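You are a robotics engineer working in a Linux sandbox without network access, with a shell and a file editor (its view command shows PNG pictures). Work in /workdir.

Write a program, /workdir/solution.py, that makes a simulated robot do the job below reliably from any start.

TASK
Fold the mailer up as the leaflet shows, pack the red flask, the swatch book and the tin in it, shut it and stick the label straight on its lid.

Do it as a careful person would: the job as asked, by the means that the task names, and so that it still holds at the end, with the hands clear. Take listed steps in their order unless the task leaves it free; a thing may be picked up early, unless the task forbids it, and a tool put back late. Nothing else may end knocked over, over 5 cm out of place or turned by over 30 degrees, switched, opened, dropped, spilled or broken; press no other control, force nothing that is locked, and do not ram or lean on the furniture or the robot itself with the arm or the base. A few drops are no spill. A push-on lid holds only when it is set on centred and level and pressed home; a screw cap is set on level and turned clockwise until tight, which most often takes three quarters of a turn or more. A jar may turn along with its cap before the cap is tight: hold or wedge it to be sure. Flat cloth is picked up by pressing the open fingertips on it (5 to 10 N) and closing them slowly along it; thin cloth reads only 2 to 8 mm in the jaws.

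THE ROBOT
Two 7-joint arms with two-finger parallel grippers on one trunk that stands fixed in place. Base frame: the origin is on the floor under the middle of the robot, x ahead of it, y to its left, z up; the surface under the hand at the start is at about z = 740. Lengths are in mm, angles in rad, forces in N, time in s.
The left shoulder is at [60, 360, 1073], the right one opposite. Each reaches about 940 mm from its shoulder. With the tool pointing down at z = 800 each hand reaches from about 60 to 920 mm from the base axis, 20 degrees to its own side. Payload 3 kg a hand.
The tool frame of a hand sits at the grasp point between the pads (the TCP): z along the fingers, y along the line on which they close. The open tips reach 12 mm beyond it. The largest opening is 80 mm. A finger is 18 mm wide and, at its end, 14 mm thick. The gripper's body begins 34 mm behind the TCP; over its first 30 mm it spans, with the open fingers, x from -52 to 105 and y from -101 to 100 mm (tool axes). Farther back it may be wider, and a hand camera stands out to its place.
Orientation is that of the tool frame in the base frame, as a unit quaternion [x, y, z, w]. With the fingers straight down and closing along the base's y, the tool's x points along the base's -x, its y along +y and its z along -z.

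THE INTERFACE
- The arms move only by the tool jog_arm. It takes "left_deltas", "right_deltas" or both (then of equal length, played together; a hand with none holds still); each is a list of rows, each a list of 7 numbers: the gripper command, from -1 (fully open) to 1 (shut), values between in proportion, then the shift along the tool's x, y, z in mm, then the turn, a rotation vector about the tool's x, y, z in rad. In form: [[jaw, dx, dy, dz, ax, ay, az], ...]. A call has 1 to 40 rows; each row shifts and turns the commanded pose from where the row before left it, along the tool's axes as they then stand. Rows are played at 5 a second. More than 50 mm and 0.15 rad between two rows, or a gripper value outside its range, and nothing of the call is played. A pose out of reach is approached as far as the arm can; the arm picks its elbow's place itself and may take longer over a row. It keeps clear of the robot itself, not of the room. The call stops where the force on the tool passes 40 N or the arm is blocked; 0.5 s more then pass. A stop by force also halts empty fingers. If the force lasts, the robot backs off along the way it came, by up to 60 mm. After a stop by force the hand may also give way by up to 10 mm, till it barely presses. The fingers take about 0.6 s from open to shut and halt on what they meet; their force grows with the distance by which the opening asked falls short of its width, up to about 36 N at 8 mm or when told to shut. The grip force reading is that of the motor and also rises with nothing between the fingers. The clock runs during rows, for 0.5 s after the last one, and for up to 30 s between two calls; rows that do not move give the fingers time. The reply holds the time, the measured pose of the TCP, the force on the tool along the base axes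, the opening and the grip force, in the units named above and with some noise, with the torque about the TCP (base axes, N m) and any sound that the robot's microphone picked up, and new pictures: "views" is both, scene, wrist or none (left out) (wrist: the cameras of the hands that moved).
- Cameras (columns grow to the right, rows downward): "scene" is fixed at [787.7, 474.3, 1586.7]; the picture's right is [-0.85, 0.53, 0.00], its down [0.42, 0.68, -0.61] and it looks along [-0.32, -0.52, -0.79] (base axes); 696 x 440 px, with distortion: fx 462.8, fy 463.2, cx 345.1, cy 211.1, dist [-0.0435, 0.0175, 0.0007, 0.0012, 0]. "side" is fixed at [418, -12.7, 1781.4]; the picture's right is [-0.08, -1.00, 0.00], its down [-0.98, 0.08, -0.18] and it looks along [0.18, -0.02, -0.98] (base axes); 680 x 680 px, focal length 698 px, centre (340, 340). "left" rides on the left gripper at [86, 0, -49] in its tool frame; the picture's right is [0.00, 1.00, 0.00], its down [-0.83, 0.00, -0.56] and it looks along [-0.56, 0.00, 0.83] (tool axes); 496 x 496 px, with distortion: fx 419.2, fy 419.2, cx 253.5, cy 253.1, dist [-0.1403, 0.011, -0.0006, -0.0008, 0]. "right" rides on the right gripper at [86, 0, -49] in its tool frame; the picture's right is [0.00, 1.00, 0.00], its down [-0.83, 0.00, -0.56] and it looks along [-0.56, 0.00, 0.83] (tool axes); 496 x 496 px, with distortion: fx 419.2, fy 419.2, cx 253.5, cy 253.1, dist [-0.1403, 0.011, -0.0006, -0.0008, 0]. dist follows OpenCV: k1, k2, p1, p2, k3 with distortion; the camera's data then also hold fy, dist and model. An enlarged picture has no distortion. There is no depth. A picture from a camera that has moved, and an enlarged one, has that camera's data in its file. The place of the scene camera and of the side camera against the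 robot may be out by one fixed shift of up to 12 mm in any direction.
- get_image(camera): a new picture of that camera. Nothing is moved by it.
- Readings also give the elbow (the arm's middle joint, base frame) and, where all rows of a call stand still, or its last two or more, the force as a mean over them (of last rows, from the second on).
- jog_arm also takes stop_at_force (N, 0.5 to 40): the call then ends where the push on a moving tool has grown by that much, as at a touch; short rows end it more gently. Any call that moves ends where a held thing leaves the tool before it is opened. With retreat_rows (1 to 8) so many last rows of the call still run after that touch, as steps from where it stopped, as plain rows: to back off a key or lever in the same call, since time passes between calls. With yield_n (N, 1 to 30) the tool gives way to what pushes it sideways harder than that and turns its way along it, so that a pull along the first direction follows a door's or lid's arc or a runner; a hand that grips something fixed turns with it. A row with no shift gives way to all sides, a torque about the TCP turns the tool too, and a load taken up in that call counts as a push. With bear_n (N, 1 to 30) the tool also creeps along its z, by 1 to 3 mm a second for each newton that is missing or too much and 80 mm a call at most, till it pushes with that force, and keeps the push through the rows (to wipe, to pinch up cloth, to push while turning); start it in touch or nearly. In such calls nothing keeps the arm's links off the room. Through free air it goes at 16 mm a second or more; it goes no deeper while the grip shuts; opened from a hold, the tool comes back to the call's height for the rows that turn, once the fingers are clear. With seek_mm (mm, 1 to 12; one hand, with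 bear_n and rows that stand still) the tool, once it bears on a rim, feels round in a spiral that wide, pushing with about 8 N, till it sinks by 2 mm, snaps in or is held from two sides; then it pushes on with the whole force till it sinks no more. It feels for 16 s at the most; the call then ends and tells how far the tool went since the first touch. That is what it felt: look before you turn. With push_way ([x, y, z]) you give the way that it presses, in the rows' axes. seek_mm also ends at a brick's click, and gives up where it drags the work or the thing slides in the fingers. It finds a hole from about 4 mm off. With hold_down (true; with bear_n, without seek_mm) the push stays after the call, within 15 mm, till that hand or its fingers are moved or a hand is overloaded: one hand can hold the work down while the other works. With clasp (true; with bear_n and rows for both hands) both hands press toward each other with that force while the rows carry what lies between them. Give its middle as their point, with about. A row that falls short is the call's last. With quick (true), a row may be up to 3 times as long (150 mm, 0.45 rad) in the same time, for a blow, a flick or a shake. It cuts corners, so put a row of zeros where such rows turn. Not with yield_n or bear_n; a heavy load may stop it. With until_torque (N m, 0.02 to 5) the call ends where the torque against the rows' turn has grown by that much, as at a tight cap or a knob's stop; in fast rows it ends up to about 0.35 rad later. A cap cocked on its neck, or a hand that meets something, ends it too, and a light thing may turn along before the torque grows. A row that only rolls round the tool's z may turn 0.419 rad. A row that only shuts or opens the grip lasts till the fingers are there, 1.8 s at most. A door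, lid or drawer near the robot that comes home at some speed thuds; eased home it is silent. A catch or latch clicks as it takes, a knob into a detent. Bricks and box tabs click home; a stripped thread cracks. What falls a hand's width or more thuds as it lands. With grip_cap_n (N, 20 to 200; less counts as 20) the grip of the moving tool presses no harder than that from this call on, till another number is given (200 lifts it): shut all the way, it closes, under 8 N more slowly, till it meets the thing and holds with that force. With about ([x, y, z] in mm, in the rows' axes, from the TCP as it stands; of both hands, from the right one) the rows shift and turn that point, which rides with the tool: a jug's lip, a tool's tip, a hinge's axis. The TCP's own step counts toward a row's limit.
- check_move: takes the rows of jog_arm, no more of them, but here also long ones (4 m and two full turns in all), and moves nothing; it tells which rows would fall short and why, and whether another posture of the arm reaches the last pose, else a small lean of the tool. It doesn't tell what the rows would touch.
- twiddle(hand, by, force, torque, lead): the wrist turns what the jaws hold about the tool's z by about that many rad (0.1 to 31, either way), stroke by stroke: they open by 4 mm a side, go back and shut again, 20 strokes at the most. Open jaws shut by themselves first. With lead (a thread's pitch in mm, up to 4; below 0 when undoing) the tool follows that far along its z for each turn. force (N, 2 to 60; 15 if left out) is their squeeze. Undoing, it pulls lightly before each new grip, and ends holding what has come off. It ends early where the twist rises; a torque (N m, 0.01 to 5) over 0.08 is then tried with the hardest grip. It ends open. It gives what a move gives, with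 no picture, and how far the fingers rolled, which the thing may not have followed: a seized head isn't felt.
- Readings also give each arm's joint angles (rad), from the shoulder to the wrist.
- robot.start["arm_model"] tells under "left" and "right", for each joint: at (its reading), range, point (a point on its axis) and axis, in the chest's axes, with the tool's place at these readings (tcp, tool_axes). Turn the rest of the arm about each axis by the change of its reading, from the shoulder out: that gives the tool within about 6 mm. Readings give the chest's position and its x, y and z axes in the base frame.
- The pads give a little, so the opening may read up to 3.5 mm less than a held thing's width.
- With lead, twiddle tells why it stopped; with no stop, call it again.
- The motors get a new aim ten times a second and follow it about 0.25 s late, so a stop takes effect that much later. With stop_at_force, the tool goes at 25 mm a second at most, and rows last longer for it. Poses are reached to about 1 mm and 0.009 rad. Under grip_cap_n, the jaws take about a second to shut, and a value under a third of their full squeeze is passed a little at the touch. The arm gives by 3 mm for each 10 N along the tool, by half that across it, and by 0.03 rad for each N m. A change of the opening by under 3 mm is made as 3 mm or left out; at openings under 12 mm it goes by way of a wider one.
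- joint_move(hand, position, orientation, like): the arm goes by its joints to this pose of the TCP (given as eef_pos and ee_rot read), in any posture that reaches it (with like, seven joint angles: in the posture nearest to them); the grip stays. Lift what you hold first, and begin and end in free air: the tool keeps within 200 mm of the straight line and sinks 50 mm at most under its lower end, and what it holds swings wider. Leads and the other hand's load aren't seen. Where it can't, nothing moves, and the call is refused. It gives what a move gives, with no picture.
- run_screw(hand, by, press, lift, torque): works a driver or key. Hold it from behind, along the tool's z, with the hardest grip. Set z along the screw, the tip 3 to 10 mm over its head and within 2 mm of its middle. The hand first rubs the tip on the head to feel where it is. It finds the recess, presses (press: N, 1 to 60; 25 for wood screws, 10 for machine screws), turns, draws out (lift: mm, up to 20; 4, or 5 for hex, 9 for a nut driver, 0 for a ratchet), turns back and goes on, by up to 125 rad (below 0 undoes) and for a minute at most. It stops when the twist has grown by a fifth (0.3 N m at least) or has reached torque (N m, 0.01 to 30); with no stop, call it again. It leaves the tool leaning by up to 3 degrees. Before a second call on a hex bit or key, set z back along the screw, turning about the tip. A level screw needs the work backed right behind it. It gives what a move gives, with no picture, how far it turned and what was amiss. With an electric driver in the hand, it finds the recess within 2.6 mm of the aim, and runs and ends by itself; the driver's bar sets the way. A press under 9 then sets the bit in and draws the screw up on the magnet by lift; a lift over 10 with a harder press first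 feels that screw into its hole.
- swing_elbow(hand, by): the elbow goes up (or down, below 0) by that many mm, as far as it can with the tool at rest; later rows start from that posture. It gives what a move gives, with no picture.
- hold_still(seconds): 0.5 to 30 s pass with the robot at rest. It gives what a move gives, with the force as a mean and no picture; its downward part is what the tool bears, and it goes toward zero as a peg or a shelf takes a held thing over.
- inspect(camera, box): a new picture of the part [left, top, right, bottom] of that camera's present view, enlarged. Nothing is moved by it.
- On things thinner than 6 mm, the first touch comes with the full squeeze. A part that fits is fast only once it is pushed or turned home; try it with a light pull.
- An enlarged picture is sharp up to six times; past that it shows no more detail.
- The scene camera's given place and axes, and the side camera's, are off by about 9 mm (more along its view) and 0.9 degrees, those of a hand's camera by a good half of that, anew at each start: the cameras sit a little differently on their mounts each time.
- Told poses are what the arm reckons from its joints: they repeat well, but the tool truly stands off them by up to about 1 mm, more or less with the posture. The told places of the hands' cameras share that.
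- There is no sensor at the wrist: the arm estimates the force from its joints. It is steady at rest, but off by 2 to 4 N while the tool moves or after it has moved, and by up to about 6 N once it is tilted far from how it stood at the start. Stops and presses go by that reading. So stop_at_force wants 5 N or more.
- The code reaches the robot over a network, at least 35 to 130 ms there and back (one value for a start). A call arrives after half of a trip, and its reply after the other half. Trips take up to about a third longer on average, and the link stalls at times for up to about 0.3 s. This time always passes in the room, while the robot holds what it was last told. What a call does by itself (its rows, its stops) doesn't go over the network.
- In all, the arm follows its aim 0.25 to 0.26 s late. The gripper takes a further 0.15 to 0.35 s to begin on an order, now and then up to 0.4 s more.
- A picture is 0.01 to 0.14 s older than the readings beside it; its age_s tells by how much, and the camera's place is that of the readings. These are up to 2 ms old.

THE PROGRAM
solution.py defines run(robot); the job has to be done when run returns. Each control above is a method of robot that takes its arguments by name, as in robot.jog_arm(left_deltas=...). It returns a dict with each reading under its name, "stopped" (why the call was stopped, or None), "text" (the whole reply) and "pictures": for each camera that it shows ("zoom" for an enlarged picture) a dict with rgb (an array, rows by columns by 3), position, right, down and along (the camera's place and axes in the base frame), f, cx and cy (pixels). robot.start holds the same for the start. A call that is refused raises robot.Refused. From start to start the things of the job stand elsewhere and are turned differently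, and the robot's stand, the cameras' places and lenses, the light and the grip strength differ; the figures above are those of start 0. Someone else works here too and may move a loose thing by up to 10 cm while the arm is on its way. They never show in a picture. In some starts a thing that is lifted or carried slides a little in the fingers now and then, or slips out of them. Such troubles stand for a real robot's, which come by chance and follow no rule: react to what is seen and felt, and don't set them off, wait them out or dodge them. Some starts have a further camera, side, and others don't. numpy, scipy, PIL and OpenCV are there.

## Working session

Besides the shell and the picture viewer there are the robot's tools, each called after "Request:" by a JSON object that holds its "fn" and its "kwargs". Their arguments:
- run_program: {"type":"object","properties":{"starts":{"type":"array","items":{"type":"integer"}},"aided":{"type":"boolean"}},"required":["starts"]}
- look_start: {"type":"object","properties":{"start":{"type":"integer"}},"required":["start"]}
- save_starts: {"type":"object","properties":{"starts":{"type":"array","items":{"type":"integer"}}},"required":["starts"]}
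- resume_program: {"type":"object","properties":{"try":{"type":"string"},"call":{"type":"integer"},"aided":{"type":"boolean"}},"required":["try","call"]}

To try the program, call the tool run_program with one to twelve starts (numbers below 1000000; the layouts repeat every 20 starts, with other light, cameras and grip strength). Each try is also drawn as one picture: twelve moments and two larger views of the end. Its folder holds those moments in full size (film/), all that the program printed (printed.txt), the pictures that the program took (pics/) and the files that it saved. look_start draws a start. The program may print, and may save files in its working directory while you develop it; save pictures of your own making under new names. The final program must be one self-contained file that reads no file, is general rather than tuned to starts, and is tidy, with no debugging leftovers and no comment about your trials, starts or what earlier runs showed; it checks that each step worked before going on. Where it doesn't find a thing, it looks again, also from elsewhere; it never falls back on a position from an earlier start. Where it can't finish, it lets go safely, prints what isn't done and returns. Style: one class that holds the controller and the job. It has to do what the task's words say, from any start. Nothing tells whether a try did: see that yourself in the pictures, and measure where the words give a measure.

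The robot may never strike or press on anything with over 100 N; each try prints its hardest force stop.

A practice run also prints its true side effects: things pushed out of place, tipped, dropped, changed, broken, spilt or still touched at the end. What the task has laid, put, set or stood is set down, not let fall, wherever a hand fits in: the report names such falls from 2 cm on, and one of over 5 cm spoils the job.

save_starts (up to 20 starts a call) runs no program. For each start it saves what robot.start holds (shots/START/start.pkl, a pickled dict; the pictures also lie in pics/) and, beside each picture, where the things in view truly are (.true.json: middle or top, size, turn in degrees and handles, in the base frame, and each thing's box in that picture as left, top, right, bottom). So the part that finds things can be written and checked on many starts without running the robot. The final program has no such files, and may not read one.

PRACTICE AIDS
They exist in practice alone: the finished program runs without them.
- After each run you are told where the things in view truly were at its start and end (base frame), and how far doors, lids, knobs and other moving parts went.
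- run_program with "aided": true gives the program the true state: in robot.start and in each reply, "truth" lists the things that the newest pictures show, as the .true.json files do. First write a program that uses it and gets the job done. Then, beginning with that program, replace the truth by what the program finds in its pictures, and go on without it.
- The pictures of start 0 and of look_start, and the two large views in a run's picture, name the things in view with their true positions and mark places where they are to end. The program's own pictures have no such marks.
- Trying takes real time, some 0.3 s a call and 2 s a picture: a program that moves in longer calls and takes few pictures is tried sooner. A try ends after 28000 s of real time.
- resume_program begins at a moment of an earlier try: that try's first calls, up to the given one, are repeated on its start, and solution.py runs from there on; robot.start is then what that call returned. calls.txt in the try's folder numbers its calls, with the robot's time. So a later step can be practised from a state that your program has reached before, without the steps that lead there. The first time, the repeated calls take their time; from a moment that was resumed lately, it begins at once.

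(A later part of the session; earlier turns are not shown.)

```bash
cd /workdir; cat src/80_fold.py src/70_plan.py src/40_zones.py
```

```text
    # ------------------------------------------------------------------ front and back wall

    def plan_front(self):
        """The lifting hand, the X where both hands work, the lifter's rotation, and both paths."""
        frame, options = on_table(*self.place), []
        for lean, tilt, lifter, x, side in itertools.product((0, 12, -12), (2, 7), HANDS, (28, -28), (1, -1)):
            rotation = turn("x", -tilt) @ upright(toward(side), lean)
            hold = [floor_press(x, 46, z, 90, 30) for z in (70, 17)]
            lift = [front_finger(x, rotation, y, z) for y, z in ((-140, 70), (-118, 0), (-89, 42), (-26, 27))]
            if tilt > 5 or apply(frame @ lift[1], grid((-9, 9), (-54, 54), (TIP,)))[:, 0].min() > ROBOT_FRONT:
                crowding = sum(self.crowding(hand_discs(frame @ tool, 80)) for tool in (hold[1], lift[1]))
                options.append((2 * abs(lean) + 6 * tilt + crowding / 5, [(OTHER[lifter], hold, [lift], frame)],
                                (lifter, x, rotation, hold, lift)))
        return self.choose(options, "the front wall is out of reach")

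    def find_edge(self, hand, touch, way):
        """Feels for the table, and then for an edge of the card along Y in that way.

        touch is the pose that is expected to meet both; returns the shift that makes it do so.
        """
        outside = pose((0, -8 * way, 0)) @ touch
        self.work(hand, raised(outside, 8), mm=12)
        height = 5.1 - self.feel(hand, raised(outside, 4), (0, 0, -1), range(9))
        if height < -0.7:                                # the card reaches over the table's edge
            height = 0.5
        self.work(hand, raised(outside, height + 0.5), wait=1)
        along = self.feel(hand, pose((0, -4 * way, height)) @ touch, (0, way, 0), range(12)) - 4
        if np.isinf(along):
            raise RuntimeError("the edge of the card isn't felt")
        return pose((0, way * along, height))

    def fold_front(self):
        """One hand holds the floor down; the other lifts the front wall by its edge and overbends it."""
        def at(y, z):
            return shift @ front_finger(x, rotation, y, z)

        def arc(angle, radius):
            return at(-56.5 - radius * cos(angle), radius * sin(angle))

        def hold(z):
            return floor_press(x, 46, z, 90, 30)

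        scan = {"front": range(0, 100, 10)}
        self.look(*HANDS, scan=scan)
        self.make_room(shifted(discs(FRONT_ZONE), self.place))
        self.park(*HANDS)
        lifter, x, rotation, holding, lifting = self.plan_front()
        holder, shift = OTHER[lifter], pose((0, 0, 0.5))
        self.approach(holder, holding, 80, [lifting])
        self.work(holder, hold(30), mm=20)
        self.approach(lifter, lifting, 80)
        self.work(holder, hold(23), mm=15)
        self.work(holder, hold(10.3), mm=2, wait=1)
        if self.angles["front"] < 12:
            shift = self.find_edge(lifter, front_finger(x, rotation, -111.5, 0), 1)
            self.work(lifter, [arc(a, 53.5 + a / 100) for a in np.arange(0, 53, 2.5)], wait=5)
            self.work(lifter, [arc(a, 54) for a in range(48, 24, -4)] + [arc(20, 57), arc(16, 62)], wait=1)
        self.work(lifter, [at(-117, 8), at(-108, 8)], mm=15)
        self.work(lifter, [arc(a, np.interp(a, (12, 45, 90), (51, 46, 41))) for a in range(15, 141, 5)], wait=2)
        self.dwell(8)
        self.work(lifter, [arc(a, 41) for a in range(130, 79, -10)] + [at(-100, 42), at(-140, 70)])
        self.work(holder, hold(22), mm=3)
        self.work(holder, hold(70), mm=20)
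        self.park(lifter)
        self.angles["front"] = 80
        self.look(holder, lifter, scan=scan)
        if self.angles["front"] < 60:
            raise RuntimeError("the front wall isn't up")

    def take_hold(self, hand, side, path, then):
        """Grips the front wall near its end on that side, in a posture that suits the paths to come."""
        top = -56.5 - 28 * cos(self.angles["front"])
        self.approach(hand, [wall_grip(side, top, 130, 88), *path], 50, then)
        self.work(hand, wall_grip(side, top, 36), mm=15)
        self.work(hand, [(wall_grip(side, -57.7, 36), 20)], mm=3)
        if not 1.5 < self.grip(hand, 0) < 5:
            raise RuntimeError("the front wall isn't in the fingers")
        self.holder, self.angles["front"] = hand, 88

    def let_go(self, scan):
        """Lets go of the mailer and looks at it, where it was held or there was trouble."""
        if self.holder:
            self.grip(self.holder, 40)
            self.move(self.holder, raised(self.aim[self.holder], 50), mm=15)
        if self.holder or self.troubled:
            self.holder = None
            self.look(self.last_hand, OTHER[self.last_hand], scan=scan)

    def is_at(self, place):
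        return np.linalg.norm((place - self.place)[:2]) + 2 * abs(wrap(place[2] - self.place[2])) < 5

    def take_along(self, way, holds, after=(), then=()):
        """Carries the mailer along a list of places, and keeps hold of it.

        holds lists the hands and the sides that may be gripped.  At the last place, that hand will take
        the path after, and the other hand the paths then.
        """
        def carried(side, places):
            return [on_table(*place) @ wall_grip(side, -57.7, 39) for place in [self.place, *places]]

        self.park(*HANDS)
        here, there, options = on_table(*self.place), on_table(*way[-1]), []
        then = [posed(np.linalg.inv(here) @ there, later) for later in then]
        for rank, (hand, side) in enumerate(holds):
            path = posed(np.linalg.inv(here), carried(side, way[1::3]) + posed(there, list(after)))
            options.append((10 * rank, [(hand, path, then, here)], (hand, side, path)))
        hand, side, path = self.choose(options, "the mailer can't be carried there")
        self.take_hold(hand, side, path, then)
        if not self.is_at(way[-1]):
            self.move(hand, carried(side, way), mm=15, rad=0.08, loaded=True)
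            self.place = np.r_[way[-1, :2], wrap(way[-1, 2])]
            self.work(hand, wall_grip(side, -57.7, 36), mm=2, wait=1)

    def clear_way(self, goal, zone):
        """A way for the mailer to a goal, after room was made along it and in a zone there."""
        for _ in range(3):
            start, way = self.place, self.way_to(goal)
            self.make_room(np.vstack([*shifted(self.card_discs(3), way), shifted(zone, goal)[0]]))
            if self.is_at(start):
                return way
        raise RuntimeError("there is no way for the mailer")

    def set_at(self, goal, zone, scan):
        """Leaves the mailer standing free at a goal, with room in a zone."""
        way = self.clear_way(goal, zone)
        if not self.is_at(goal):
            self.take_along(way, sorted(itertools.product(HANDS, (-1, 1)), key=lambda hold: (
                hold[1] * SIDE[hold[0]] * sin(way[len(way) // 2, 2]))))
            self.let_go(scan)
        self.park(*HANDS)

    def fold_back(self):
        """Lifts the lid by its edge, raises the back wall under it in two goes and overbends it."""
        scan = {"back": range(0, 100, 10), "lid": range(-20, 50, 10), "front": range(50, 100, 10)}
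        self.let_go(scan)
        self.park(*HANDS)
        lifter, goal = self.plan_back()
        holder, side = OTHER[lifter], SIDE[lifter]
        self.set_at(goal, discs(BACK_ZONE), scan)
        holding, lifting = back_paths(side)
        self.approach(holder, holding, 80, [lifting])
        self.work(holder, [back_hold(-15, 50), back_hold(-15, 30)], mm=12)
        self.approach(lifter, lifting, 0)
        self.work(holder, back_hold(-36, 23), mm=12)
        self.work(holder, back_hold(-36, 9.5), mm=2, wait=1)
        if self.angles["back"] + self.angles["lid"] < 10:
            shift = self.find_edge(lifter, tuck_edge(side, 0, 0, 0, 0), -1)
            keys = ramp([(0, 0, 0, 1.3), (4, 4, 1.4, 1.3), (7, 8, 3, 1.8), (7, 38, 5, 1.3), (3, 16, 2, 1.3)], (6, 3, 8, 4))
            path = [shift @ tuck_edge(side, *key) for key in keys]
            self.work(lifter, path[:17], wait=2)
            self.work(lifter, path[17:] + [raised(tuck_edge(side, 0, 0, 0, -12), 43)])
        if self.angles["back"] < 25:
            self.work(lifter, [behind_lid(290, 36, 20), lid_swing(6, 222), lid_swing(6, 214),
                               *map(lid_swing, (8, 10, 13, 16, 20, 25, *range(30, 103, 6)))], wait=2)
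            self.work(lifter, [lid_swing(a, 198) for a in range(96, 40, -8)] + [behind_lid(240, 110, 20)])
        self.work(lifter, behind_lid(240, 30))
        self.work(lifter, [behind_lid(y, z) for y, z in ((190, 12), (136, 10), (115, 27), (88, 41), (68, 46))], mm=15)
        self.work(lifter, [back_push(a) for a in np.linspace(85, 155, 18)], wait=2)
        self.dwell(12)
        self.work(lifter, [back_push(a) for a in range(140, 79, -10)] + [behind_lid(150, 46), behind_lid(220, 60)], wait=2)
        self.work(holder, back_hold(-36, 30), mm=4)
        self.work(holder, [back_hold(-15, 32), back_hold(-20, 70), back_hold(-60, 120)])
        self.angles.update(back=84, lid=-12, front=70)
        self.park(holder)
        self.look(lifter, holder, scan=scan)
        if self.angles["back"] < 72:
            raise RuntimeError("the back wall isn't up")

    # ------------------------------------------------------------------ ears and sides

    def hold_for(self, hand, zone, after, then):
        """Has the other hand hold the mailer where this one has room in a zone and reaches the paths then."""
        spots, holder = discs(zone, SIDE[hand]), OTHER[hand]
        self.park(*HANDS)
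        way = self.clear_way(self.place_for(spots, (0, [(holder, after, then)])), spots)
        self.take_along(way, [(holder, SIDE[holder])], after, then)

    def fold_ear(self, hand, end):
        side, name = SIDE[hand], "back" if end > 0 else "front"

        def push(angle, **options):
            return ear_push(side, end, self.angles[name], angle, **options)[0]

        start = ear_start(side, end, self.angles[name])
        self.work(hand, [raised(start, 50), start], mm=30)
        self.work(hand, [push(0, gap=6)] + [push(a) for a in np.linspace(0, 140, 21)], mm=10, wait=2)
        self.dwell(8)
        self.work(hand, [push(a) for a in np.linspace(140, 65, 7)] + [push(65, gap=12), raised(push(65, gap=12), 50)])
        self.angles[f"{hand} {name} ear"] = 82

    def fold_ears(self, hand):
        """Folds in both ears on a hand's side of the mailer, which the other hand holds."""
        ears = {f"{hand} front ear": -1, f"{hand} back ear": 1}
        for _ in range(3):
            self.look(hand, scan={ear: range(0, 91, 15) for ear in ears})
            open_ears = [end for ear, end in ears.items() if self.angles[ear] < 55]
            if not open_ears:
                return
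            self.go(hand, [step for end in open_ears for step in ear_path(SIDE[hand], end)], 80)
            for end in open_ears:
                self.fold_ear(hand, end)
        raise RuntimeError(f"the {hand} ears aren't in")

    def fold_left_ears(self):
        self.let_go({"left front ear": range(0, 91, 15), "left back ear": range(0, 91, 15)})
        self.hold_for("left", EAR_ZONE, tipping_path(-1)[:1], [ear_path(-1, -1) + ear_path(-1, 1)])
        self.fold_ears("left")

    def roll_over(self, hand):
        """Tips the box onto the side flap of this hand, which breaks that flap's first crease."""
        holder, side = OTHER[hand], SIDE[hand]
        held = np.linalg.inv(on_table(*self.place)) @ self.aim[holder]
        self.park(hand)
        self.work(holder, [tipped(side, a) @ held for a in np.linspace(0, 62, 16)[1:]], wait=15, loaded=True)
        self.angles[hand + " wall"] = 24
        self.work(holder, [tipped(side, a) @ held for a in (*np.linspace(62, 4, 15), 2, 1, 0)], wait=2, loaded=True)

    def raise_side(self, hand):
        """Raises the outer wall, and bends the lining over the ears."""
        side, wall = SIDE[hand], np.clip(self.angles[hand + " wall"], 18, 55)
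        self.go(hand, side_path(side))
        self.work(hand, flap_edge(side, wall - 2, -14, 15), mm=25)
        keys = ramp([(wall - 2, -14, 15), (wall, 2, 18), (wall + 15, 3, 22), (70, 3, 22)], (4, 5, 7))
        self.work(hand, [flap_edge(side, *key) for key in keys], wait=1)
        keys = ramp([(70, 3, 3, 35, 0), (90, 8, 6, 35, 20), (90, 25, 8, 35, 56), (90, 58, 8, 38, 56)], (5, 6, 6))
        self.work(hand, [flap_face(side, *key) for key in keys[:11]], mm=8, wait=2)
        self.work(hand, [flap_face(side, *key) for key in keys[11:]], mm=8, wait=2)
        self.work(hand, flap_pinch(side, 102, 46, 56, 22), mm=3, rad=0.06, wait=1)

    def catch_side(self, hand):
        """Gathers a side that was rolled before and has sprung open."""
        side = SIDE[hand]
        x = 105 + 30 * cos(self.angles[hand + " wall"]) / sin(max(self.angles[hand + " wall"], 25))
        self.go(hand, [flap_pinch(side, x + 20, 120, 80, 22), *side_path(side)[3:]])
        self.work(hand, flap_pinch(side, x + 10, 34, 80, 22), mm=12)
        self.work(hand, flap_pinch(side, 98, 38, 80, 22), mm=4, wait=1)

    def roll_in(self, hand):
        """Rolls the lining down inside, between the closing jaws."""
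        for key in ((98, 36, 48, 20), (96, 34, 42, 8), (96.5, 31, 34, -4), (97, 27, 28, -8),
                    (96.5, 24, 22, -5), (95.5, 22, 16, -1), (94.5, 21, 11, 3)):
            self.work(hand, flap_pinch(SIDE[hand], *key), mm=3, rad=0.06, wait=1)

    def bear_down(self, hand):
        """Presses a rolled side down with the palm."""
        height = 24
        for _ in range(4):
            self.work(hand, astride(SIDE[hand], height), mm=1.5, wait=5)
            height -= (32 - np.linalg.norm(self.state[hand + "_contact_force"])) / 3
            height = max(height, self.measured(hand)[2, 3] - TABLE - 16)
        self.work(hand, astride(SIDE[hand], 31), mm=3)

    def latch(self, hand):
        """Keeps the tabs over their slots with a loose grip, presses until they click, and presses them home."""
        opening = 9.1
        for _ in range(10):
            self.work(hand, astride(SIDE[hand], 31), 14, mm=3, wait=2)
            if self.clicked:
                self.bear_down(hand)
                break
            self.move(hand, opening=opening, wait=5)
            tight = self.state[hand + "_finger_force"] > 22
            opening += 0.3 if tight else -0.1
            if not tight:
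                self.bear_down(hand)
        self.grip(hand, 34)
        self.work(hand, astride(SIDE[hand], 110), mm=25)

    def roll_side(self, hand):
        """Folds in the ears on a hand's side, and rolls the side over them."""
        side, (wall, top, lining) = SIDE[hand], (f"{hand} {part}" for part in ("wall", "top", "lining"))
        scan = {wall: range(0, 91, 10), top: range(0, 91, 15), lining: range(0, 121, 15)} if self.troubled else {}
        self.let_go(scan)
        self.hold_for(hand, SIDE_ZONE, tipping_path(side), [ear_path(side, -1) + ear_path(side, 1), side_path(side)])
        if self.angles[wall] < 15:
            self.fold_ears(hand)
            self.roll_over(hand)
        self.look(hand, scan=scan or {wall: range(10, 50, 10)})
        if self.angles[top] + self.angles[lining] < 50:
            self.raise_side(hand)
        else:
            self.catch_side(hand)
        self.angles.update({wall: 50, top: 40, lining: 70})
        self.roll_in(hand)

    def fold_side(self, hand):
        self.clicked &= self.troubled
        if not self.clicked:
            self.roll_side(hand)
            self.latch(hand)
        if not self.clicked:
            raise RuntimeError(f"the {hand} side didn't latch")
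        self.angles.update({f"{hand} {part}": angle for part, angle in LATCHED.items()}, back=88)

    # ------------------------------------------------------------------ planning

    def card_discs(self, every=5):
        """Discs along the edges of the mailer as it is folded now, in its own frame."""
        points = placed(EDGES[EDGES[:, 3] == 0][::every], (0, 0, 0), self.angles) - (0, 0, TABLE)
        return np.column_stack([points, np.full(len(points), 4)])

    def overlaps(self, spots):
        """For each set of discs: how deep they reach into each thing and into all that is fixed."""
        x, y, height, radius = np.moveaxis(spots, -1, 0)
        rows, columns = (np.clip(np.rint((v - MAP[0, 0, k]) / CELL), 0, MAP.shape[k] - 1).astype(int)
                         for k, v in enumerate((x, y)))
        depths = {"fixed": np.where(height < 280, radius - self.room[rows, columns], -99).max(axis=-1)}
        for name, place in self.things.items():
            depths[name] = np.where(height < footprint(name)[-1], radius - gaps_to(name, place, x, y), -99).max(axis=-1)
        return depths

    def crowding(self, spots, item_cost=120, but=None):
        """What it costs to take up each set of discs: little for items, which can be put aside."""
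        return sum(item_cost * (depth > -4) if name in ITEMS else 3 * (depth + 12).clip(0) ** 2
                   for name, depth in self.overlaps(spots).items() if name != but)

    def overhang(self, places, points, margin):
        """What it costs that these points of the mailer come near the table's front edge."""
        x = shifted(np.array([(*point, 0, 0) for point in points]), places)[..., 0].min(axis=1)
        return 3 * (self.edge + margin - x).clip(0) ** 2

    def best_places(self, zone, ideal, spread):
        """Pairs of a cost and a place, turned by up to spread, for work in a zone."""
        yaws = ideal[2] + spread * np.linspace(-1, 1, 7)
        places = np.vstack([grid(np.arange(380, 681, 12), np.arange(-160, 261, 12), yaws), self.place])
        places[-1, 2] = ideal[2] + np.clip(wrap(self.place[2] - ideal[2]), -spread, spread)
        way = np.linalg.norm((places - self.place)[:, :2], axis=1) + 2 * np.abs(wrap(places[:, 2] - self.place[2]))
        costs = (self.crowding(shifted(np.vstack([zone, self.card_discs(8)]), places))
                 + self.overhang(places, grid((-93, 93), (-57, 57)), 25)
                 + 0.002 * (((places - ideal) * (1, 0.7, 5)) ** 2).sum(axis=1) + 0.2 * way + 20 * (way > 4))
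        return unlike(costs, places, 40)

    def places_for_back(self, hand):
        return self.best_places(discs(BACK_ZONE), vec(470, -50 * SIDE[hand], -90 - 42 * SIDE[hand]), 33)

    def plan_back(self):
        """The lifting hand and the place of the mailer for raising the back wall."""
        options = []
        for hand in HANDS:
            hold, lift = back_paths(SIDE[hand])
            options += [(cost, [(OTHER[hand], hold, [lift], on_table(*place))], (hand, place))
                        for cost, place in self.places_for_back(hand)]
        return self.choose(options, "there is no place for raising the back wall")

    def place_for(self, zone, *ways):
        """Where the mailer has to lie, with its lid away from the robot, for work in a zone.

        Each way to do that work is a cost and a list of works.
        """
        return self.choose([(cost + extra, [(*work, on_table(*place)) for work in works], place)
                            for cost, place in self.best_places(zone, WORK_PLACE, 21) for extra, works in ways],
                           "there is no place for the work")

    def way_to(self, goal):
        """Places along which the mailer gets to the goal, by way of one bend at the most."""
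        goal = np.r_[goal[:2], self.place[2] + wrap(goal[2] - self.place[2])]
        spots = np.vstack([self.card_discs(8), discs(CARRY_ZONE)[::2]])
        bends = np.array([self.place + part * (goal - self.place) for part in (0.5, 0.15, 0.85)])
        bends = (bends[:, None] + grid((0, -60, 60), (0, -60, 60, 120), (0, -30, 30))).reshape(-1, 3)
        ways = np.array([ramp([self.place, bend, goal], (10, 10)) for bend in bends])
        costs = self.crowding(shifted(spots, ways), 0) + self.overhang(ways, [(0, 0)], 50)
        lengths = np.linalg.norm(np.diff(ways, axis=1) * (1, 1, 3), axis=2).sum(axis=1)
        swept = self.crowding(shifted(spots, ways).reshape(len(ways), -1, 4))
        return ways[(costs.reshape(len(ways), -1).mean(axis=1) + swept + 0.3 * lengths).argmin()]

    def make_room(self, spots):
        """Puts aside the items that lie under these discs."""
        spots = spots.reshape(-1, 4)
        for _ in range(5):
            blocking = [name for name, depth in self.overlaps(spots).items() if name in ITEMS and depth > -3]
            if not blocking:
                return
            self.attempt(self.put_aside, max(blocking, key=lambda name: self.things[name][1]), spots)
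        raise RuntimeError("there is no room on the table")


# The map of the table.
CELL, MAP_HALF, MAP_FRAME = 5, (500, 750), on_table(550, 0, 0)
MAP = np.dstack(np.meshgrid(np.arange(50, 1051, CELL), np.arange(-750, 751, CELL), TABLE, indexing="ij"))

WORK_PLACE = vec(550, 20, -90)         # where both arms reach all of the box best

# Zones that the mailer or the hands take up: X from and to, Y from and to, and the lowest height.
BLANK = [(-143, 143, -112, 112, 0), (-211, 211, -58, 58, 0), (-128, 128, 112, 215, 0), (-78, 78, 215, 270, 0)]
FRONT_ZONE = BLANK + [(-45, 45, -232, -112, 0)]
BACK_ZONE = [(-22, 22, 110, 425, 0), (-110, 110, 130, 400, 30), (-105, 105, -175, -20, 30)]
CARRY_ZONE = [(-80, 80, -160, 45, 55), (-170, 170, -75, -40, 55)]
EAR_ZONE = [(140, 245, 30, 95, 0), (80, 300, -175, 90, 30)]
SIDE_ZONE = EAR_ZONE + [(200, 255, -20, 20, 0), (95, 345, -125, 50, 30), (95, 300, 50, 125, 30)]
CLOSING_ZONE = [(-460, -95, -110, 110, 40), (-460, 460, -45, 195, 85), (95, 180, -110, 0, 60),
                (-260, -150, 110, 205, 60), (150, 260, 65, 205, 60)]


def footprint(name):
    """The rectangle that a thing stands on, and its height; the label's is that of its feeder."""
    if name == "label":
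        return -62, 62, -38, 106, 80
    return -ITEMS[name][0], ITEMS[name][0], -ITEMS[name][1], ITEMS[name][1], 20


def gaps_to(name, place, x, y):
    """How far points are from the footprint of a thing at a place."""
    (x0, x1, y0, y1, _), x, y, yaw = footprint(name), x - place[0], y - place[1], place[2]
    u, v = cos(yaw) * x + sin(yaw) * y, cos(yaw) * y - sin(yaw) * x
    return np.hypot(u, v) - x1 if name == "tin" else np.hypot(u - u.clip(x0, x1), v - v.clip(y0, y1))


def discs(zone, side=1):
    """Discs (x, y, height, radius) that cover a zone, mirrored to that side."""
    def middles(low, high):
        count = int((high - low) / 25) + 1
        return low + (np.arange(count) + 0.5) * (high - low) / count

    return np.array([(side * x, y, z, 13) for x0, x1, y0, y1, z in zone
                     for x in middles(x0, x1) for y in middles(y0, y1)])


def shifted(spots, places):
    """The discs as they lie for each of many places (x, y, yaw)."""
    x, y, yaw = np.reshape(places, (-1, 3)).T[..., None]
    u, v, height, radius = spots.T
    return np.stack(np.broadcast_arrays(x + cos(yaw) * u - sin(yaw) * v, y + sin(yaw) * u + cos(yaw) * v,
                                        height, radius), axis=-1).astype(np.float32)


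def grid(*axes):
    return np.stack(np.meshgrid(*axes), axis=-1).reshape(-1, len(axes)).astype(float)


def unlike(costs, places, count):
    """So many pairs of a cost and a place: the cheapest first, and none like an earlier one."""
    best = []
    for _ in range(count):
        best.append((costs.min(), places[costs.argmin()]))
        costs = np.where(np.abs((places - best[-1][1]) * (1, 1, 3)).max(axis=1) < 35, np.inf, costs)
    return best


def hand_discs(tool, opening):
    """Discs that cover the fingers, body and camera of a hand."""
    parts = [(0, sign * (opening / 2 + 8), z, 10) for sign in (-1, 1) for z in (2, -16)]
    parts += [(0, y, -58, 24) for y in np.linspace(-80, 80, 7)] + [(90, 0, -66, 20), (-40, 0, -64, 18)]
    parts += [(0, 0, z, 52) for z in (-130, -190, -250)]
    points, radii = apply(tool, np.array(parts)[:, :3]), np.array(parts)[:, 3]
    return np.column_stack([points[:, :2], points[:, 2] - TABLE - radii, radii])
```

```bash
cd /workdir; cat dev/T; cat dev/LT; sed -n 1,200p dev/dbg.py; cat dev/exp.py; cat dev/bundle
```

```text
#!/bin/bash
# T run start from to [keep-regex]
python - "$@" <<'PY'
import sys,re
run,st,a,b=sys.argv[1:5]; keep=sys.argv[5].split(',') if len(sys.argv)>5 else []
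on=False
for l in open(f'/workdir/runs/{run}_start{st}/trace.txt'):
    if l[0]=='[': on=int(a)<=int(l[1:l.index(']')])<=int(b)
    if on:
        l=re.sub(r' (\w+)=(-?\d+)',lambda m:m[0] if m[1] in keep else '',l.strip())
        if 'err' not in keep: l=re.sub(r'err \[.*?\]','',l)
        print(re.sub(r'\[ ','[',re.sub(r'\s+',' ',l)).replace(' jog gap',' g').replace(' |',''))
PY
#!/bin/bash
# LT run start side(r|l): latch trace
python - "$@" <<'PY'
import sys,re,pickle
run,st,h=sys.argv[1:4]
hand={'r':'right','l':'left'}[h]
f=open(f'/workdir/runs/{run}_start{st}/calls.pkl','rb')
T={int(l[1:l.index(']')]):l for l in open(f'/workdir/runs/{run}_start{st}/trace.txt') if l[0]=='['}
while True:
    try: c=pickle.load(f)
    except EOFError: break
    if c['fn']=='latch' and hand+'_deltas' in c['args']:
        t=c['true']; m=re.search(h+r':\[(.*?)\] F\[(.*?)\]',T[c['n']])
        print(c['n'],'ask %.1f'%(40-40*c['args'][hand+'_deltas'][-1][0]),'o %.1f'%c['opening'][hand],' '.join(m[1].split()),'F',' '.join(m[2].split()),'| wall %.1f top %.1f lin %.1f back %.1f front %.1f be %.0f fe %.0f'%tuple(t.get(k,0) for k in (hand+' wall',hand+' top',hand+' lining','back','front',hand+' back ear',hand+' front ear')))
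PY
import sys,os,time,pickle,traceback; sys.path.insert(0,'/workdir/dev')
from core import *
np.set_printoptions(precision=1,suppress=True,linewidth=220)
LOG=open('log.txt','a')
def log(*a): print(*a,file=LOG,flush=True)
SHORT={'mailer front wall':'front','mailer back wall':'back','mailer lid':'lid','mailer tuck flap':'tuck'}
for h in HANDS:
    for a,b in(('lid wing','wing'),('front ear','front ear'),('back ear','back ear'),('outer wall','wall'),('wall top','top'),('inner wall','lining')): SHORT[f'mailer {h} {a}']=f'{h} {b}'
ab=lambda n:''.join(w[:2] if w in('wing','wall') else w[0] for w in n.split()) if ' ' in n else n[:2]
class Dbg(MailerJob):
    n=0; checks=0; tries=2; verbose=False; first=0; last=99
    def __init__(s,robot):
        super().__init__(robot); s.truth=robot.start.get('truth',[]); s.known={t['name']:t for t in s.truth}; s.kept=[]; s.trace=open('trace.txt','a')
    def call(s,control,**k):
        try: r=super().call(control,**k); s.n+=1
        except s.robot.Refused as e: s.refusal=str(e)[:200]; raise
        for l in r.get('text','').split('\n'):
            if any(w in l for w in('heard','out of reach')): log(f'  ~[{s.n}]',l[:220])
        if r.get('stopped'): log(f'  !![{s.n}]',r['stopped'][:200])
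        if r.get('truth'): s.truth=r['truth']; s.known.update({t['name']:t for t in s.truth})
        f=[x for x in traceback.extract_stack() if x.filename.endswith('core.py') and x.name not in('call','move','move_both','work','grip','dwell','snap','travel','attempt','run','go','g','carry')]
        J={h:s.posture(h) for h in HANDS}
        print(s.line(f'{f[-1].name}:{f[-1].lineno}' if f else '',HANDS),control[:3],'gap',round(s.arm_gap('left',J['left'],J['right'])[0,0]),file=s.trace,flush=True)
        with open('calls.pkl','ab') as o: pickle.dump(dict(n=s.n,control=control,args=k,fn=f[-1].name if f else '',joints={h:J[h][0] for h in J},tools={h:s.measured(h) for h in HANDS},place=s.place.copy(),angles=dict(s.angles),mount=s.mount,tint=s.tint,opening={h:s.state[h+'_opening'] for h in HANDS},true=s.true_angles(),known={n:t for n,t in s.known.items() if n in LOOKS or n=='mailer'},pictures=r.get('pictures')),o)
        return r
    def travel(s,hand,path,opening=None,then=(),frame=np.eye(4)):
        super().travel(hand,path,opening,then,frame)
        d=apart(s.aim[hand],s.measured(hand)); print('   travel',hand,'strain %.0f'%s.strain,'off %.1f %.3f'%d,s.posture(hand)[0],file=s.trace,flush=True)
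        if s.strain>120: log(f'  strain[{s.n}] {hand} {s.strain:.0f}',traceback.extract_stack()[-3].name)
    def plan(s,hand,path,then=(),frame=np.eye(4)):
        r=super().plan(hand,path,then,frame)
        if traceback.extract_stack()[-2].line.startswith('postures, first'): s.strain=r[0]
        return r
    def true_angles(s): return {SHORT[t['name']]:t['now'] for t in s.known.values() if t['name'] in SHORT and 'now' in t}
    def line(s,tag,hands):
        L=s.state; F=on_table(*s.place); m=s.known.get('mailer')
        e=np.r_[(vec(*m['centre'][:2])-s.place[:2])@F[:2,:2],wrap(m['yaw']-s.place[2])] if m else ''
        return ' '.join(map(str,(f"[{s.n}] t={L['t']:.0f} {tag}",*[f"{h[0]}:{(np.linalg.inv(F)@s.measured(h))[:3,3].round().astype(int)} F{(np.array(L[h+'_contact_force'])@F[:3,:3]).round().astype(int)} o{L[h+'_opening']:.0f}" for h in hands if s.measured(h)[2,3]<990],'|',' '.join(f'{ab(k)}={v:.0f}' for k,v in s.true_angles().items() if abs(v)>=2),'err',e)))
    def rep(s,tag,hands=HANDS): log(s.line(tag,hands))
    def fit(s,views,slack,reaches=(12,8,5,3,3),calibrate=False):
        q=super().fit(views,slack,reaches,calibrate); s.q=q; s.views=views
        return q
    def save(s,name,views):
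        ims=[]
        for v in views:
            im=np.clip(v['rgb']*170,0,255).astype('uint8'); im[v['hidden']>0]//=2
            for q,e in zip(*s.match_edges(v,s.camera(v),s.place,s.angles,3)[2:]): cv2.circle(im,tuple(q.round().astype(int).tolist()),1,(0,255,0) if abs(e)<1.5 else (255,0,0),-1)
            ims.append(im[::-1,::-1,::-1])
        cv2.imwrite(f'v{s.n:03d}_{name}.jpg',np.hstack(ims))
    def look(s,*hands,scan=None):
        s.q=-1
        try: super().look(*hands,scan=scan)
        finally:
            T=s.true_angles(); s.rep(f"look q={s.q:.2f} "+' '.join(f'{ab(k)}{s.angles[k]-v:+.0f}' for k,v in T.items() if abs(s.angles[k]-v)>=4),[]); s.save('look',s.views)
    def spot(s,name,view,around,half,lift=0):
        l,p=super().spot(name,view,around,half,lift); t=s.known.get(name)
        if half[0]<200 or l<.7 and (view['hand']=='right')==(name=='label'): log(f'  spot[{s.n}]',name,round(float(l),2),p,t and (p-vec(*t['centre'][:2],t['yaw']))[:2])
        return l,p
    def report(s,trouble):
        s.rep('TROUBLE '+str(trouble)[:80])
        try: cv2.imwrite(f'v{s.n:03d}_trouble.jpg',s.call('get_image',camera='scene')['pictures']['scene']['rgb'][:,:,::-1])
        except Exception as e: log(e)
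    def plan_front(s):
        r=super().plan_front(); log('  front',r[:2],r[2][:,0],r[2][:,2]); return r
    def take_along(s,way,*a):
        p=s.place; super().take_along(way,*a); log('  bring',p.round(),'->',way[-1].round(),s.holder)
    def move(s,hand,path=None,opening=None,frame=np.eye(4),**k):
        super().move(hand,path,opening,frame,**k)
        f=traceback.extract_stack()[-2]
        if f.name=='pick_up' and k.get('mm')==20:
            name=sys._getframe(1).f_locals['name']; v=s.snap(hand); log('  low',name); s.spot(name,v,s.things[name],(30,30)); cv2.imwrite(f'v{s.n:03d}_low.jpg',np.clip(v['rgb']*170,0,255).astype('uint8')[::-1,::-1,::-1])
    def swing(s,hand,goal,postures):
        r=super().swing(hand,goal,postures)
        if not r: log(f'  swing refused[{s.n}]',hand,len(postures),getattr(s,'refusal',''))
        return r
    def is_in_reach(s,*a):
        r=super().is_in_reach(*a); s.n+=1
        if not r: log('  not in reach',a[0])
        return r
    def peelings(s):
        r=super().peelings(); log('  peelings',[(int(c),k) for c,k in r]); return r
    def back_off(s,name): log('  BACKOFF',name); super().back_off(name)
    def latch(s,hand):
        n=s.n; super().latch(hand); log('  latch calls',s.n-n,s.clicked)
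    def snap(s,hand):
        v=super().snap(hand)
        if traceback.extract_stack()[-2].name in('on_feeder','has_straight_label','lies_in_box') or s.angles['lid']>80 and s.n>400: cv2.imwrite(f'v{s.n:03d}_snap.jpg',np.clip(v['rgb']*170,0,255).astype('uint8')[::-1,::-1,::-1])
        return v
    def find_edge(s,*a):
        g=super().find_edge(*a); log('  edge',g[1:3,3]); return g
    def plan_back(s):
        t=time.time(); r=super().plan_back(); log('  back',r,round(time.time()-t)); return r
    def put_aside(s,name,spots):
        a=s.things[name]; super().put_aside(name,spots); log('  aside',name,a,s.things[name])
    def steps(s):
        def wrap_(i,n,f,*a):
            def g():
                if not s.troubled: pickle.dump((s.n,{k:getattr(s,k) for k in KEEP}),open(f'state{i}.pkl','wb'))
                log(f'== {i} {n} (call {s.n}, t={s.state["t"]:.0f}, {time.strftime("%H:%M")})'); f(*a)
            return g
        return [(st[0],wrap_(i,*st)) for i,st in enumerate(super().steps())][s.first:s.last+1]
KEEP=('mount','place','angles','tint','things','edge','room','jaws','last_hand','holder','aim','slant','has_label')
def go(robot,first=0,last=99,state=None,cls=None):
    b=(cls or Dbg)(robot); b.first,b.last=first,last
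    if state:
        b.n,d=pickle.load(open(state,'rb')); b.__dict__.update(d)
    try: b.run()
    except Exception: log(traceback.format_exc())
    b.rep('END'); log({n:(t['centre'],t['yaw'],t['tilt']) for n,t in b.known.items() if n in LOOKS})
"helpers for resumed experiments"
from dbg import *
def load(run,n):
    with open(f'/workdir/runs/{run}/calls.pkl','rb') as f:
        while True:
            c=pickle.load(f)
            if c['n']==n: return c
def revive(robot,run,n,state,cls=Dbg):
    b=cls(robot); _,d=pickle.load(open(f'/workdir/runs/{run}/state{state}.pkl','rb')); b.__dict__.update(d)
    c=load(run,n); b.place,b.angles,b.n=c['place'],c['angles'],n
    for h in HANDS: b.jaws[h]=0 if b.state[h+'_opening']<5 else b.state[h+'_opening']
    b.aim={h:b.measured(h) for h in HANDS}
    return b
def pop():
    q=open('/workdir/tmp/queue.txt').read().split(); open('/workdir/tmp/queue.txt','w').write(' '.join(q[1:] or q)); return q[0]
def fine(b,tag,names,hands=('right',)):
    T=b.true_angles(); F=on_table(*b.place)
    print(tag,*[f'{ab(n)}={T.get(n)}' for n in names],*[f"{(np.linalg.inv(F)@b.measured(h))[:3,3].round(1)} F{(np.array(b.state[h+'_contact_force'])@F[:3,:3]).round().astype(int)} o{b.state[h+'_opening']:.1f}" for h in hands],'CLICK'*b.clicked)
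#!/bin/bash
# solution.py = core + logging subclass, in one file
cd /workdir; N=$(wc -l < dev/core.py)
{ cat dev/core.py; sed -e "s#^import sys,os,time,pickle,traceback;.*#import sys,os,time,pickle,traceback#" -e '/^from core import/d' -e "s/x.filename.endswith('core.py')/x.filename==Dbg.call.__code__.co_filename and x.lineno<=$N/" dev/dbg.py; echo "def run(robot): go(robot)"; } > solution.py; python -c "import ast;ast.parse(open('solution.py').read())"
```

```bash
cd /workdir; cat src/75_items.py src/65_things.py
```

```text
    # ------------------------------------------------------------------ handling the items

    def grasps(self, name, lean):
        """Costs and poses of the ways to take an item with the tool at that lean."""
        (x, y, yaw), options = self.things[name], []
        grasp = pose((12 * (name != "tin"), 0, GRASP_HEIGHT[name]), upright(0, lean))
        for angle in range(0, 360, 30 if name == "tin" else 180):
            tool = on_table(x, y, yaw + 90 + angle) @ grasp
            spots = hand_discs(tool, 2 * ITEMS[name][0] + 14)
            cost = sum((0.5 if other in ITEMS else 3) * max(depth + 6, 0) ** 2
                       for other, depth in self.overlaps(spots).items() if other != name)
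            cost += 15 * (name == "red flask" and angle > 0) + 0.05 * abs(wrap(heading(tool[:3, 0]) - 160))
            clash = self.card_clash(spots)
            options.append((cost + 3 * clash ** 2 if clash < 6 else np.inf, tool))
        return options

    def is_hemmed_in(self, name):
        """Whether the mailer stands in the way of most grasps of an item."""
        return np.mean([np.isinf(cost) for cost, _ in self.grasps(name, 0)]) > 0.6

    def back_off(self, name):
        """Carries the mailer straight away from an item."""
        places, card = self.place + grid(range(-180, 181, 20), range(-180, 181, 20), (0,)), self.card_discs(4)
        ways = np.linspace(self.place, places, 9, axis=1)[:, 1:]
        gaps = np.linalg.norm(shifted(card[card[:, 2] > 20], places)[..., :2] - self.things[name][:2], axis=2)
        costs = (self.crowding(shifted(card, ways[:, 1:]).reshape(len(ways), -1, 4), 3000)
                 + self.overhang(places, grid((-93, 93), (-57, 57)), 15) + (130 - gaps.min(axis=1)).clip(0) ** 2
                 + np.linalg.norm(places - self.place, axis=1) + np.linalg.norm((places - WORK_PLACE)[:, :2], axis=1))
        self.take_along(ways[costs.argmin()], list(itertools.product(HANDS, (-1, 1))))
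        self.let_go({})

    def card_clash(self, spots):
        """How deep these discs reach into the panels of the mailer that stand up."""
        card = shifted(self.card_discs(1), self.place)[0]
        gaps = np.linalg.norm(spots[:, None, :2] - card[:, :2], axis=2) - spots[:, 3:] - 4
        return max(0, -np.where(card[:, 2] > spots[:, 2:3].clip(6), gaps, 0).min())

    def pick_up(self, name, ways):
        """Takes an item just off the table in the best of the ways (cost, hand, lean, poses to carry it through).

        Returns that hand and those poses, and where the item lies in the tool's frame.
        """
        width = 2 * ITEMS[name][0]
        self.park(*HANDS)
        for _ in range(4):
            options, grasps = [], {lean: self.grasps(name, lean) for _, _, lean, _ in ways}
            for cost, hand, lean, onward in ways:
                for clash, tool in grasps[lean]:
                    path = [raised(tool, 85), tool, *self.low_route(hand, raised(tool, 26), onward[0]), *onward]
                    options.append((cost + clash + 3 * len(path), [(hand, path)], (hand, lean, onward, path)))
            hand, lean, onward, path = self.choose(options, f"the {name} is out of reach")
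            self.park(OTHER[hand])
            self.travel(hand, path, width + 14)
            likeness, place = self.spot(name, self.snap(hand), self.things[name], (30, 30))
            if likeness < LIKE - 0.12:
                self.locate([name])
                self.park(*HANDS)
                continue
            moved, self.things[name] = np.linalg.norm((place - self.things[name])[:2]), place
            if moved < 8:
                break
        else:
            raise RuntimeError(f"the {name} isn't seen well")
        tool = min((tool for _, tool in self.grasps(name, lean)), key=lambda tool: apart(tool, path[1])[1])
        self.move(hand, raised(tool, 28), width + 14, mm=20)
        self.move(hand, tool, mm=8, wait=1)
        if abs(self.grip(hand, 0) - width) > 5:
            raise RuntimeError(f"the {name} isn't in the fingers")
        self.carry(hand, name, [raised(tool, 26)], 8)
        return hand, onward, np.linalg.inv(tool) @ on_table(*place)

    def carry(self, hand, name, path, mm):
        """Moves an item along a path and checks that it is still held."""
        self.move(hand, path, mm=mm, wait=1, loaded=True)
        if abs(self.state[hand + "_opening"] - 2 * ITEMS[name][0]) > 5:
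            raise RuntimeError(f"the {name} slipped")

    def low_route(self, hand, start, goal):
        """A level way for a hand, with its lean kept, from a pose to above or below another."""
        lean = pose(rotation=upright(heading(start[:3, 0])).T @ start[:3, :3])
        route = self.route(hand, start @ lean.T, goal @ lean.T)
        return [raised(tool, start[2, 3] - tool[2, 3]) @ lean for tool in route]

    def clear_route(self, hand, goal):
        """The low route to a goal, or one over the mailer where that is in the way of the hand or its item."""
        route = self.low_route(hand, self.aim[hand], goal)
        for tool, _ in self.cut(hand, route, 25, 0.2)[2:]:
            if self.card_clash(np.vstack([hand_discs(tool, 50), (*tool[:2, 3], 24, 35)])) > 10:
                return [over(self.aim[hand]), *map(over, route), route[-1]]
        return route

    def from_shoulder(self, places):
        return np.linalg.norm(places[..., :2] - self.arms["left"]["points"][0, :2], axis=-1)

    def put_aside(self, name, spots):
        """Moves an item to a free place, away from these discs and from where the mailer will be."""
        if self.is_hemmed_in(name):
            self.back_off(name)
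        places = grid(np.arange(max(self.edge + 45, 300), 800, 15), np.arange(60, 560, 15), (180, 150, 120, 90))
        own = np.vstack([hand_discs(pose((0, 0, TABLE + 19), upright(0)), 70), discs([(-58, 34, -26, 26, 0)])])
        costs = self.crowding(shifted(own, places), 3000, name)
        for zone, weight in ((spots, 3), (self.future_discs(), 0.15)):
            gaps = cKDTree(zone[zone[:, 2] < 20, :2]).query(shifted(own[own[:, 2] < 20], places)[..., :2])[0]
            costs += weight * (42 - gaps.min(axis=1)).clip(0) ** 2
        costs += 0.3 * np.linalg.norm((places - self.things[name])[:, :2], axis=1) + 0.2 * (180 - places[:, 2])
        costs += 8 * (np.abs(self.from_shoulder(places) - 540) - 160).clip(0)
        ways = []
        for (cost, (x, y, yaw)), hand, lean in itertools.product(unlike(costs, places, 5), HANDS, (0, 15, -15)):
            goal = pose((x, y, TABLE + GRASP_HEIGHT[name]), upright(yaw, lean))
            ways.append((cost + 2 * abs(lean) + 30 * (hand == "right"), hand, lean, [goal, over(goal)]))
        hand, (goal, _), held = self.pick_up(name, ways)
        self.carry(hand, name, self.clear_route(hand, goal), 25)
        self.carry(hand, name, [raised(goal, 6)], 8)
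        self.move(hand, goal, mm=2, wait=1)
        self.grip(hand, 2 * ITEMS[name][0] + 14)
        self.move(hand, raised(goal, 85), mm=20)
        lies = goal @ held
        self.things[name] = vec(*lies[:2, 3], heading(lies[:3, 0]))

    def future_discs(self):
        """Where the mailer and the hands are likely to need the table later on."""
        flaps = discs([(-211, 211, -62, 66, 0)])
        zones = [shifted(discs(BLANK), self.place)]
        if self.angles["back"] < 45:
            _, place = min((self.places_for_back(hand)[0] for hand in HANDS), key=lambda option: option[0])
            zones.append(shifted(discs(BLANK + BACK_ZONE), place))
        for zone in (discs(SIDE_ZONE, side) for side in (-1, 1)):
            zones.append(shifted(np.vstack([zone, flaps]), self.best_places(zone, WORK_PLACE, 21)[0][1]))
        return np.hstack(zones)[0]

    def lies_in_box(self, name):
        """Looks into the box for an item."""
        frame = on_table(*self.place)
        for side in (0, 25):
            self.travel("left", frame @ viewpoint((0, 0, 20), -90 - side, 8 + side / 3, 330))
            view = self.snap("left")
            likeness, place = max((self.spot(name, view, self.place, (75, 75), lift) for lift in (CARD, CARD + 18)),
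                                  key=lambda match: match[0])
            x, y, _ = apply(np.linalg.inv(frame), (*place[:2], 0))
            if likeness > LIKE - 0.1 and abs(x) < 72 and abs(y) < 35:
                return True
        return False

    def spread(self):
        """With the fingers that have laid the swatch book, pushes it and the flask apart for the tin."""
        (x, z), start = PLACE_IN_BOX["swatch book"], self.jaws["left"]
        self.work("left", [(in_box(x - (w - start) / 2, z), w) for w in np.linspace(start, 64, 8)], wait=3)
        self.work("left", in_box(x - 13, 50), mm=10)
        self.work("left", in_box(-1, 50, -8), 0, wait=3)
        self.work("left", in_box(-1, z, -8), mm=6)
        self.work("left", [(in_box(w / 5 - 1, z, -8), w) for w in np.linspace(0, 28, 8)], wait=3)

    def pack(self, name):
        """Lays an item in its place in the box; where that is taken, on top of what is there."""
        self.look(*HANDS)
        if name not in self.things:
            if self.lies_in_box(name):
                return
            self.locate([name])
        if self.from_shoulder(self.things[name]) < CRAMPED or self.is_hemmed_in(name):
            self.put_aside(name, shifted(discs([(-260, 120, -120, 150, 0)]), place := self.place)[0])
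            self.set_at(place, discs(CLOSING_ZONE), {})
        frame, (x, z), top = on_table(*self.place), PLACE_IN_BOX[name], GRASP_HEIGHT[name] + 25
        start = apply(np.linalg.inv(frame), (*self.things[name][:2], 0))
        onward = posed(frame, [in_box(min(start[0], -230), 45, start[1]), in_box(-230, 45, -50),
                               in_box(-200, 100, -50), in_box(x, 100, -50), in_box(x, 100), in_box(x, 82)])
        self.pick_up(name, [(0, "left", 0, onward)])
        del self.things[name]
        self.carry("left", name, self.clear_route("left", onward[0]) + onward[1:2], 25)
        self.carry("left", name, onward[2:], 25)
        self.carry("left", name, [frame @ in_box(x, top)], 6)
        taken = np.isfinite(self.feel("left", in_box(x, top), (0, 0, -1), np.linspace(0, top - z, 7)))
        self.grip("left", 2 * ITEMS[name][0] + 6)
        if name == "swatch book" and not taken:
            self.spread()
        self.move("left", raised(self.aim["left"], 24), mm=10)
        self.work("left", [in_box(x, 100), in_box(x, 110, -50)])
        if not self.lies_in_box(name):
            raise RuntimeError(f"the {name} isn't in the box")

    # ------------------------------------------------------------------ seeing the other things

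    def spot(self, name, view, around, half, lift=0):
        """Looks for a thing within half of a point; returns its likeness and its x, y and yaw."""
        colour, height, _ = LOOKS[name]
        image = colour(view["rgb"])
        plain = float(np.median(image))
        image[view["hidden"] > 0] = plain
        place, yaws = vec(*around[:2], 0), np.arange(0, 180 if name == "swatch book" else 360, 8)
        for reach, step in ((half, 3), ((5, 5), 0.5)):
            patch = seen_from_above(cv2.GaussianBlur(image, (0, 0), step / 3), self.camera(view),
                                    raised(on_table(*place[:2], 0), height + lift),
                                    *(np.add(reach, 68) // step * step), step, plain)
            likeness, offset, yaw = best_match(name, patch, [0] if name == "tin" else yaws, step)
            place, yaws = vec(*(place[:2] + offset), yaw), yaw + np.arange(-5, 5.1, 0.5)
        return likeness, place

    def find_things(self, views, names):
        """Searches the whole table for these things; returns the names of those it didn't find."""
        missed = []
        for name in names:
            likeness, place = max((self.spot(name, v, (520, -200 * SIDE[v["hand"]]), (360, 450)) for v in views),
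                                  key=lambda match: match[0])
            if likeness > LIKE:
                self.things[name] = place
            else:
                missed.append(name)
        return missed

    def map_table(self, views):
        """Finds the table's front edge, and the room around all that is neither table nor of the job."""
        free = self.cells(self.place, BLANK, 14)
        for view in views:
            red, green, blue = cv2.split(cv2.GaussianBlur(view["rgb"], (0, 0), 1.5))
            slope = np.hypot(*np.gradient(np.log(green + 0.1)))
            plain = (slope < 0.016) & (np.abs(red - blue) < 0.15 * green) & (green > 0.4) & (view["hidden"] == 0)
            labels, _ = ndimage.label(ndimage.binary_opening(plain, iterations=2))
            sizes = np.bincount(labels.ravel()) * (np.arange(labels.max() + 1) > 0)
            table = ndimage.binary_dilation((sizes > 0.2 * sizes.max())[labels], iterations=3)
            free |= seen_from_above(table.astype(np.uint8), self.camera(view), MAP_FRAME, *MAP_HALF, CELL) > 0
        self.edge = MAP[np.argmax(free.mean(axis=1) > 0.45), 0, 0]
        for name, place in self.things.items():
            free |= self.cells(place, [footprint(name)], 50 if name == "label" else 25)
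        free |= (MAP[..., 0] < self.edge + 15)
        labels, _ = ndimage.label(~free)
        free |= (np.bincount(labels.ravel()) < 40)[labels]
        self.room = ndimage.distance_transform_edt(free) * CELL

    @staticmethod
    def cells(place, zone, margin):
        """The cells of the map that lie in a zone of rectangles, or within margin of it."""
        x, y, _ = np.moveaxis(apply(np.linalg.inv(on_table(*place)), MAP), 2, 0)
        return np.any([(x > x0 - margin) & (x < x1 + margin) & (y > y0 - margin) & (y < y1 + margin)
                       for x0, x1, y0, y1, _ in zone], axis=0)

    def overview(self, shift=0):
        """A picture from each hand, from high over its half of the table."""
        for hand in (self.last_hand, OTHER[self.last_hand]):
            self.travel(hand, viewpoint((490 + shift, -260 * SIDE[hand], TABLE), 180, 15, 620))
        return [self.snap(hand) for hand in HANDS]

    def locate(self, names, views=None):
        """Finds these things on the table, from elsewhere too where it has to."""
        for shift in (0, 150, 70):
            names = self.find_things(views or self.overview(shift), names)
            views = None
            if not names:
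                return
        raise RuntimeError("not found: " + ", ".join(names))

    def survey(self):
        """Finds the blank, uses it to calibrate the hands' cameras, and maps the table."""
        views = self.overview()
        if self.find_blank(views) < 0.6 and self.find_blank(views := self.overview(120)) < 0.6:
            raise RuntimeError("the mailer isn't found")
        middle, close = apply(on_table(*self.place), (0, 70, 0)), []
        self.park("right")
        for hand in HANDS:
            close += itertools.islice(self.outlooks(hand, middle, 15, 440, (100, -35, 60, 0)), 2)
            self.park(hand)
        self.mount = {hand: np.zeros(6) for hand in HANDS}
        self.fit(views + close, {}, (16, 12, 8, 5, 3, 3), calibrate=True)
        if min(self.fit([view], {}, (3,)) for view in close) < 0.5 or self.fit(close, {}, (3, 3)) < 0.65:
            raise RuntimeError("the pictures of the mailer don't agree")
        self.locate(LOOKS, views)
        self.map_table(views + close)
```

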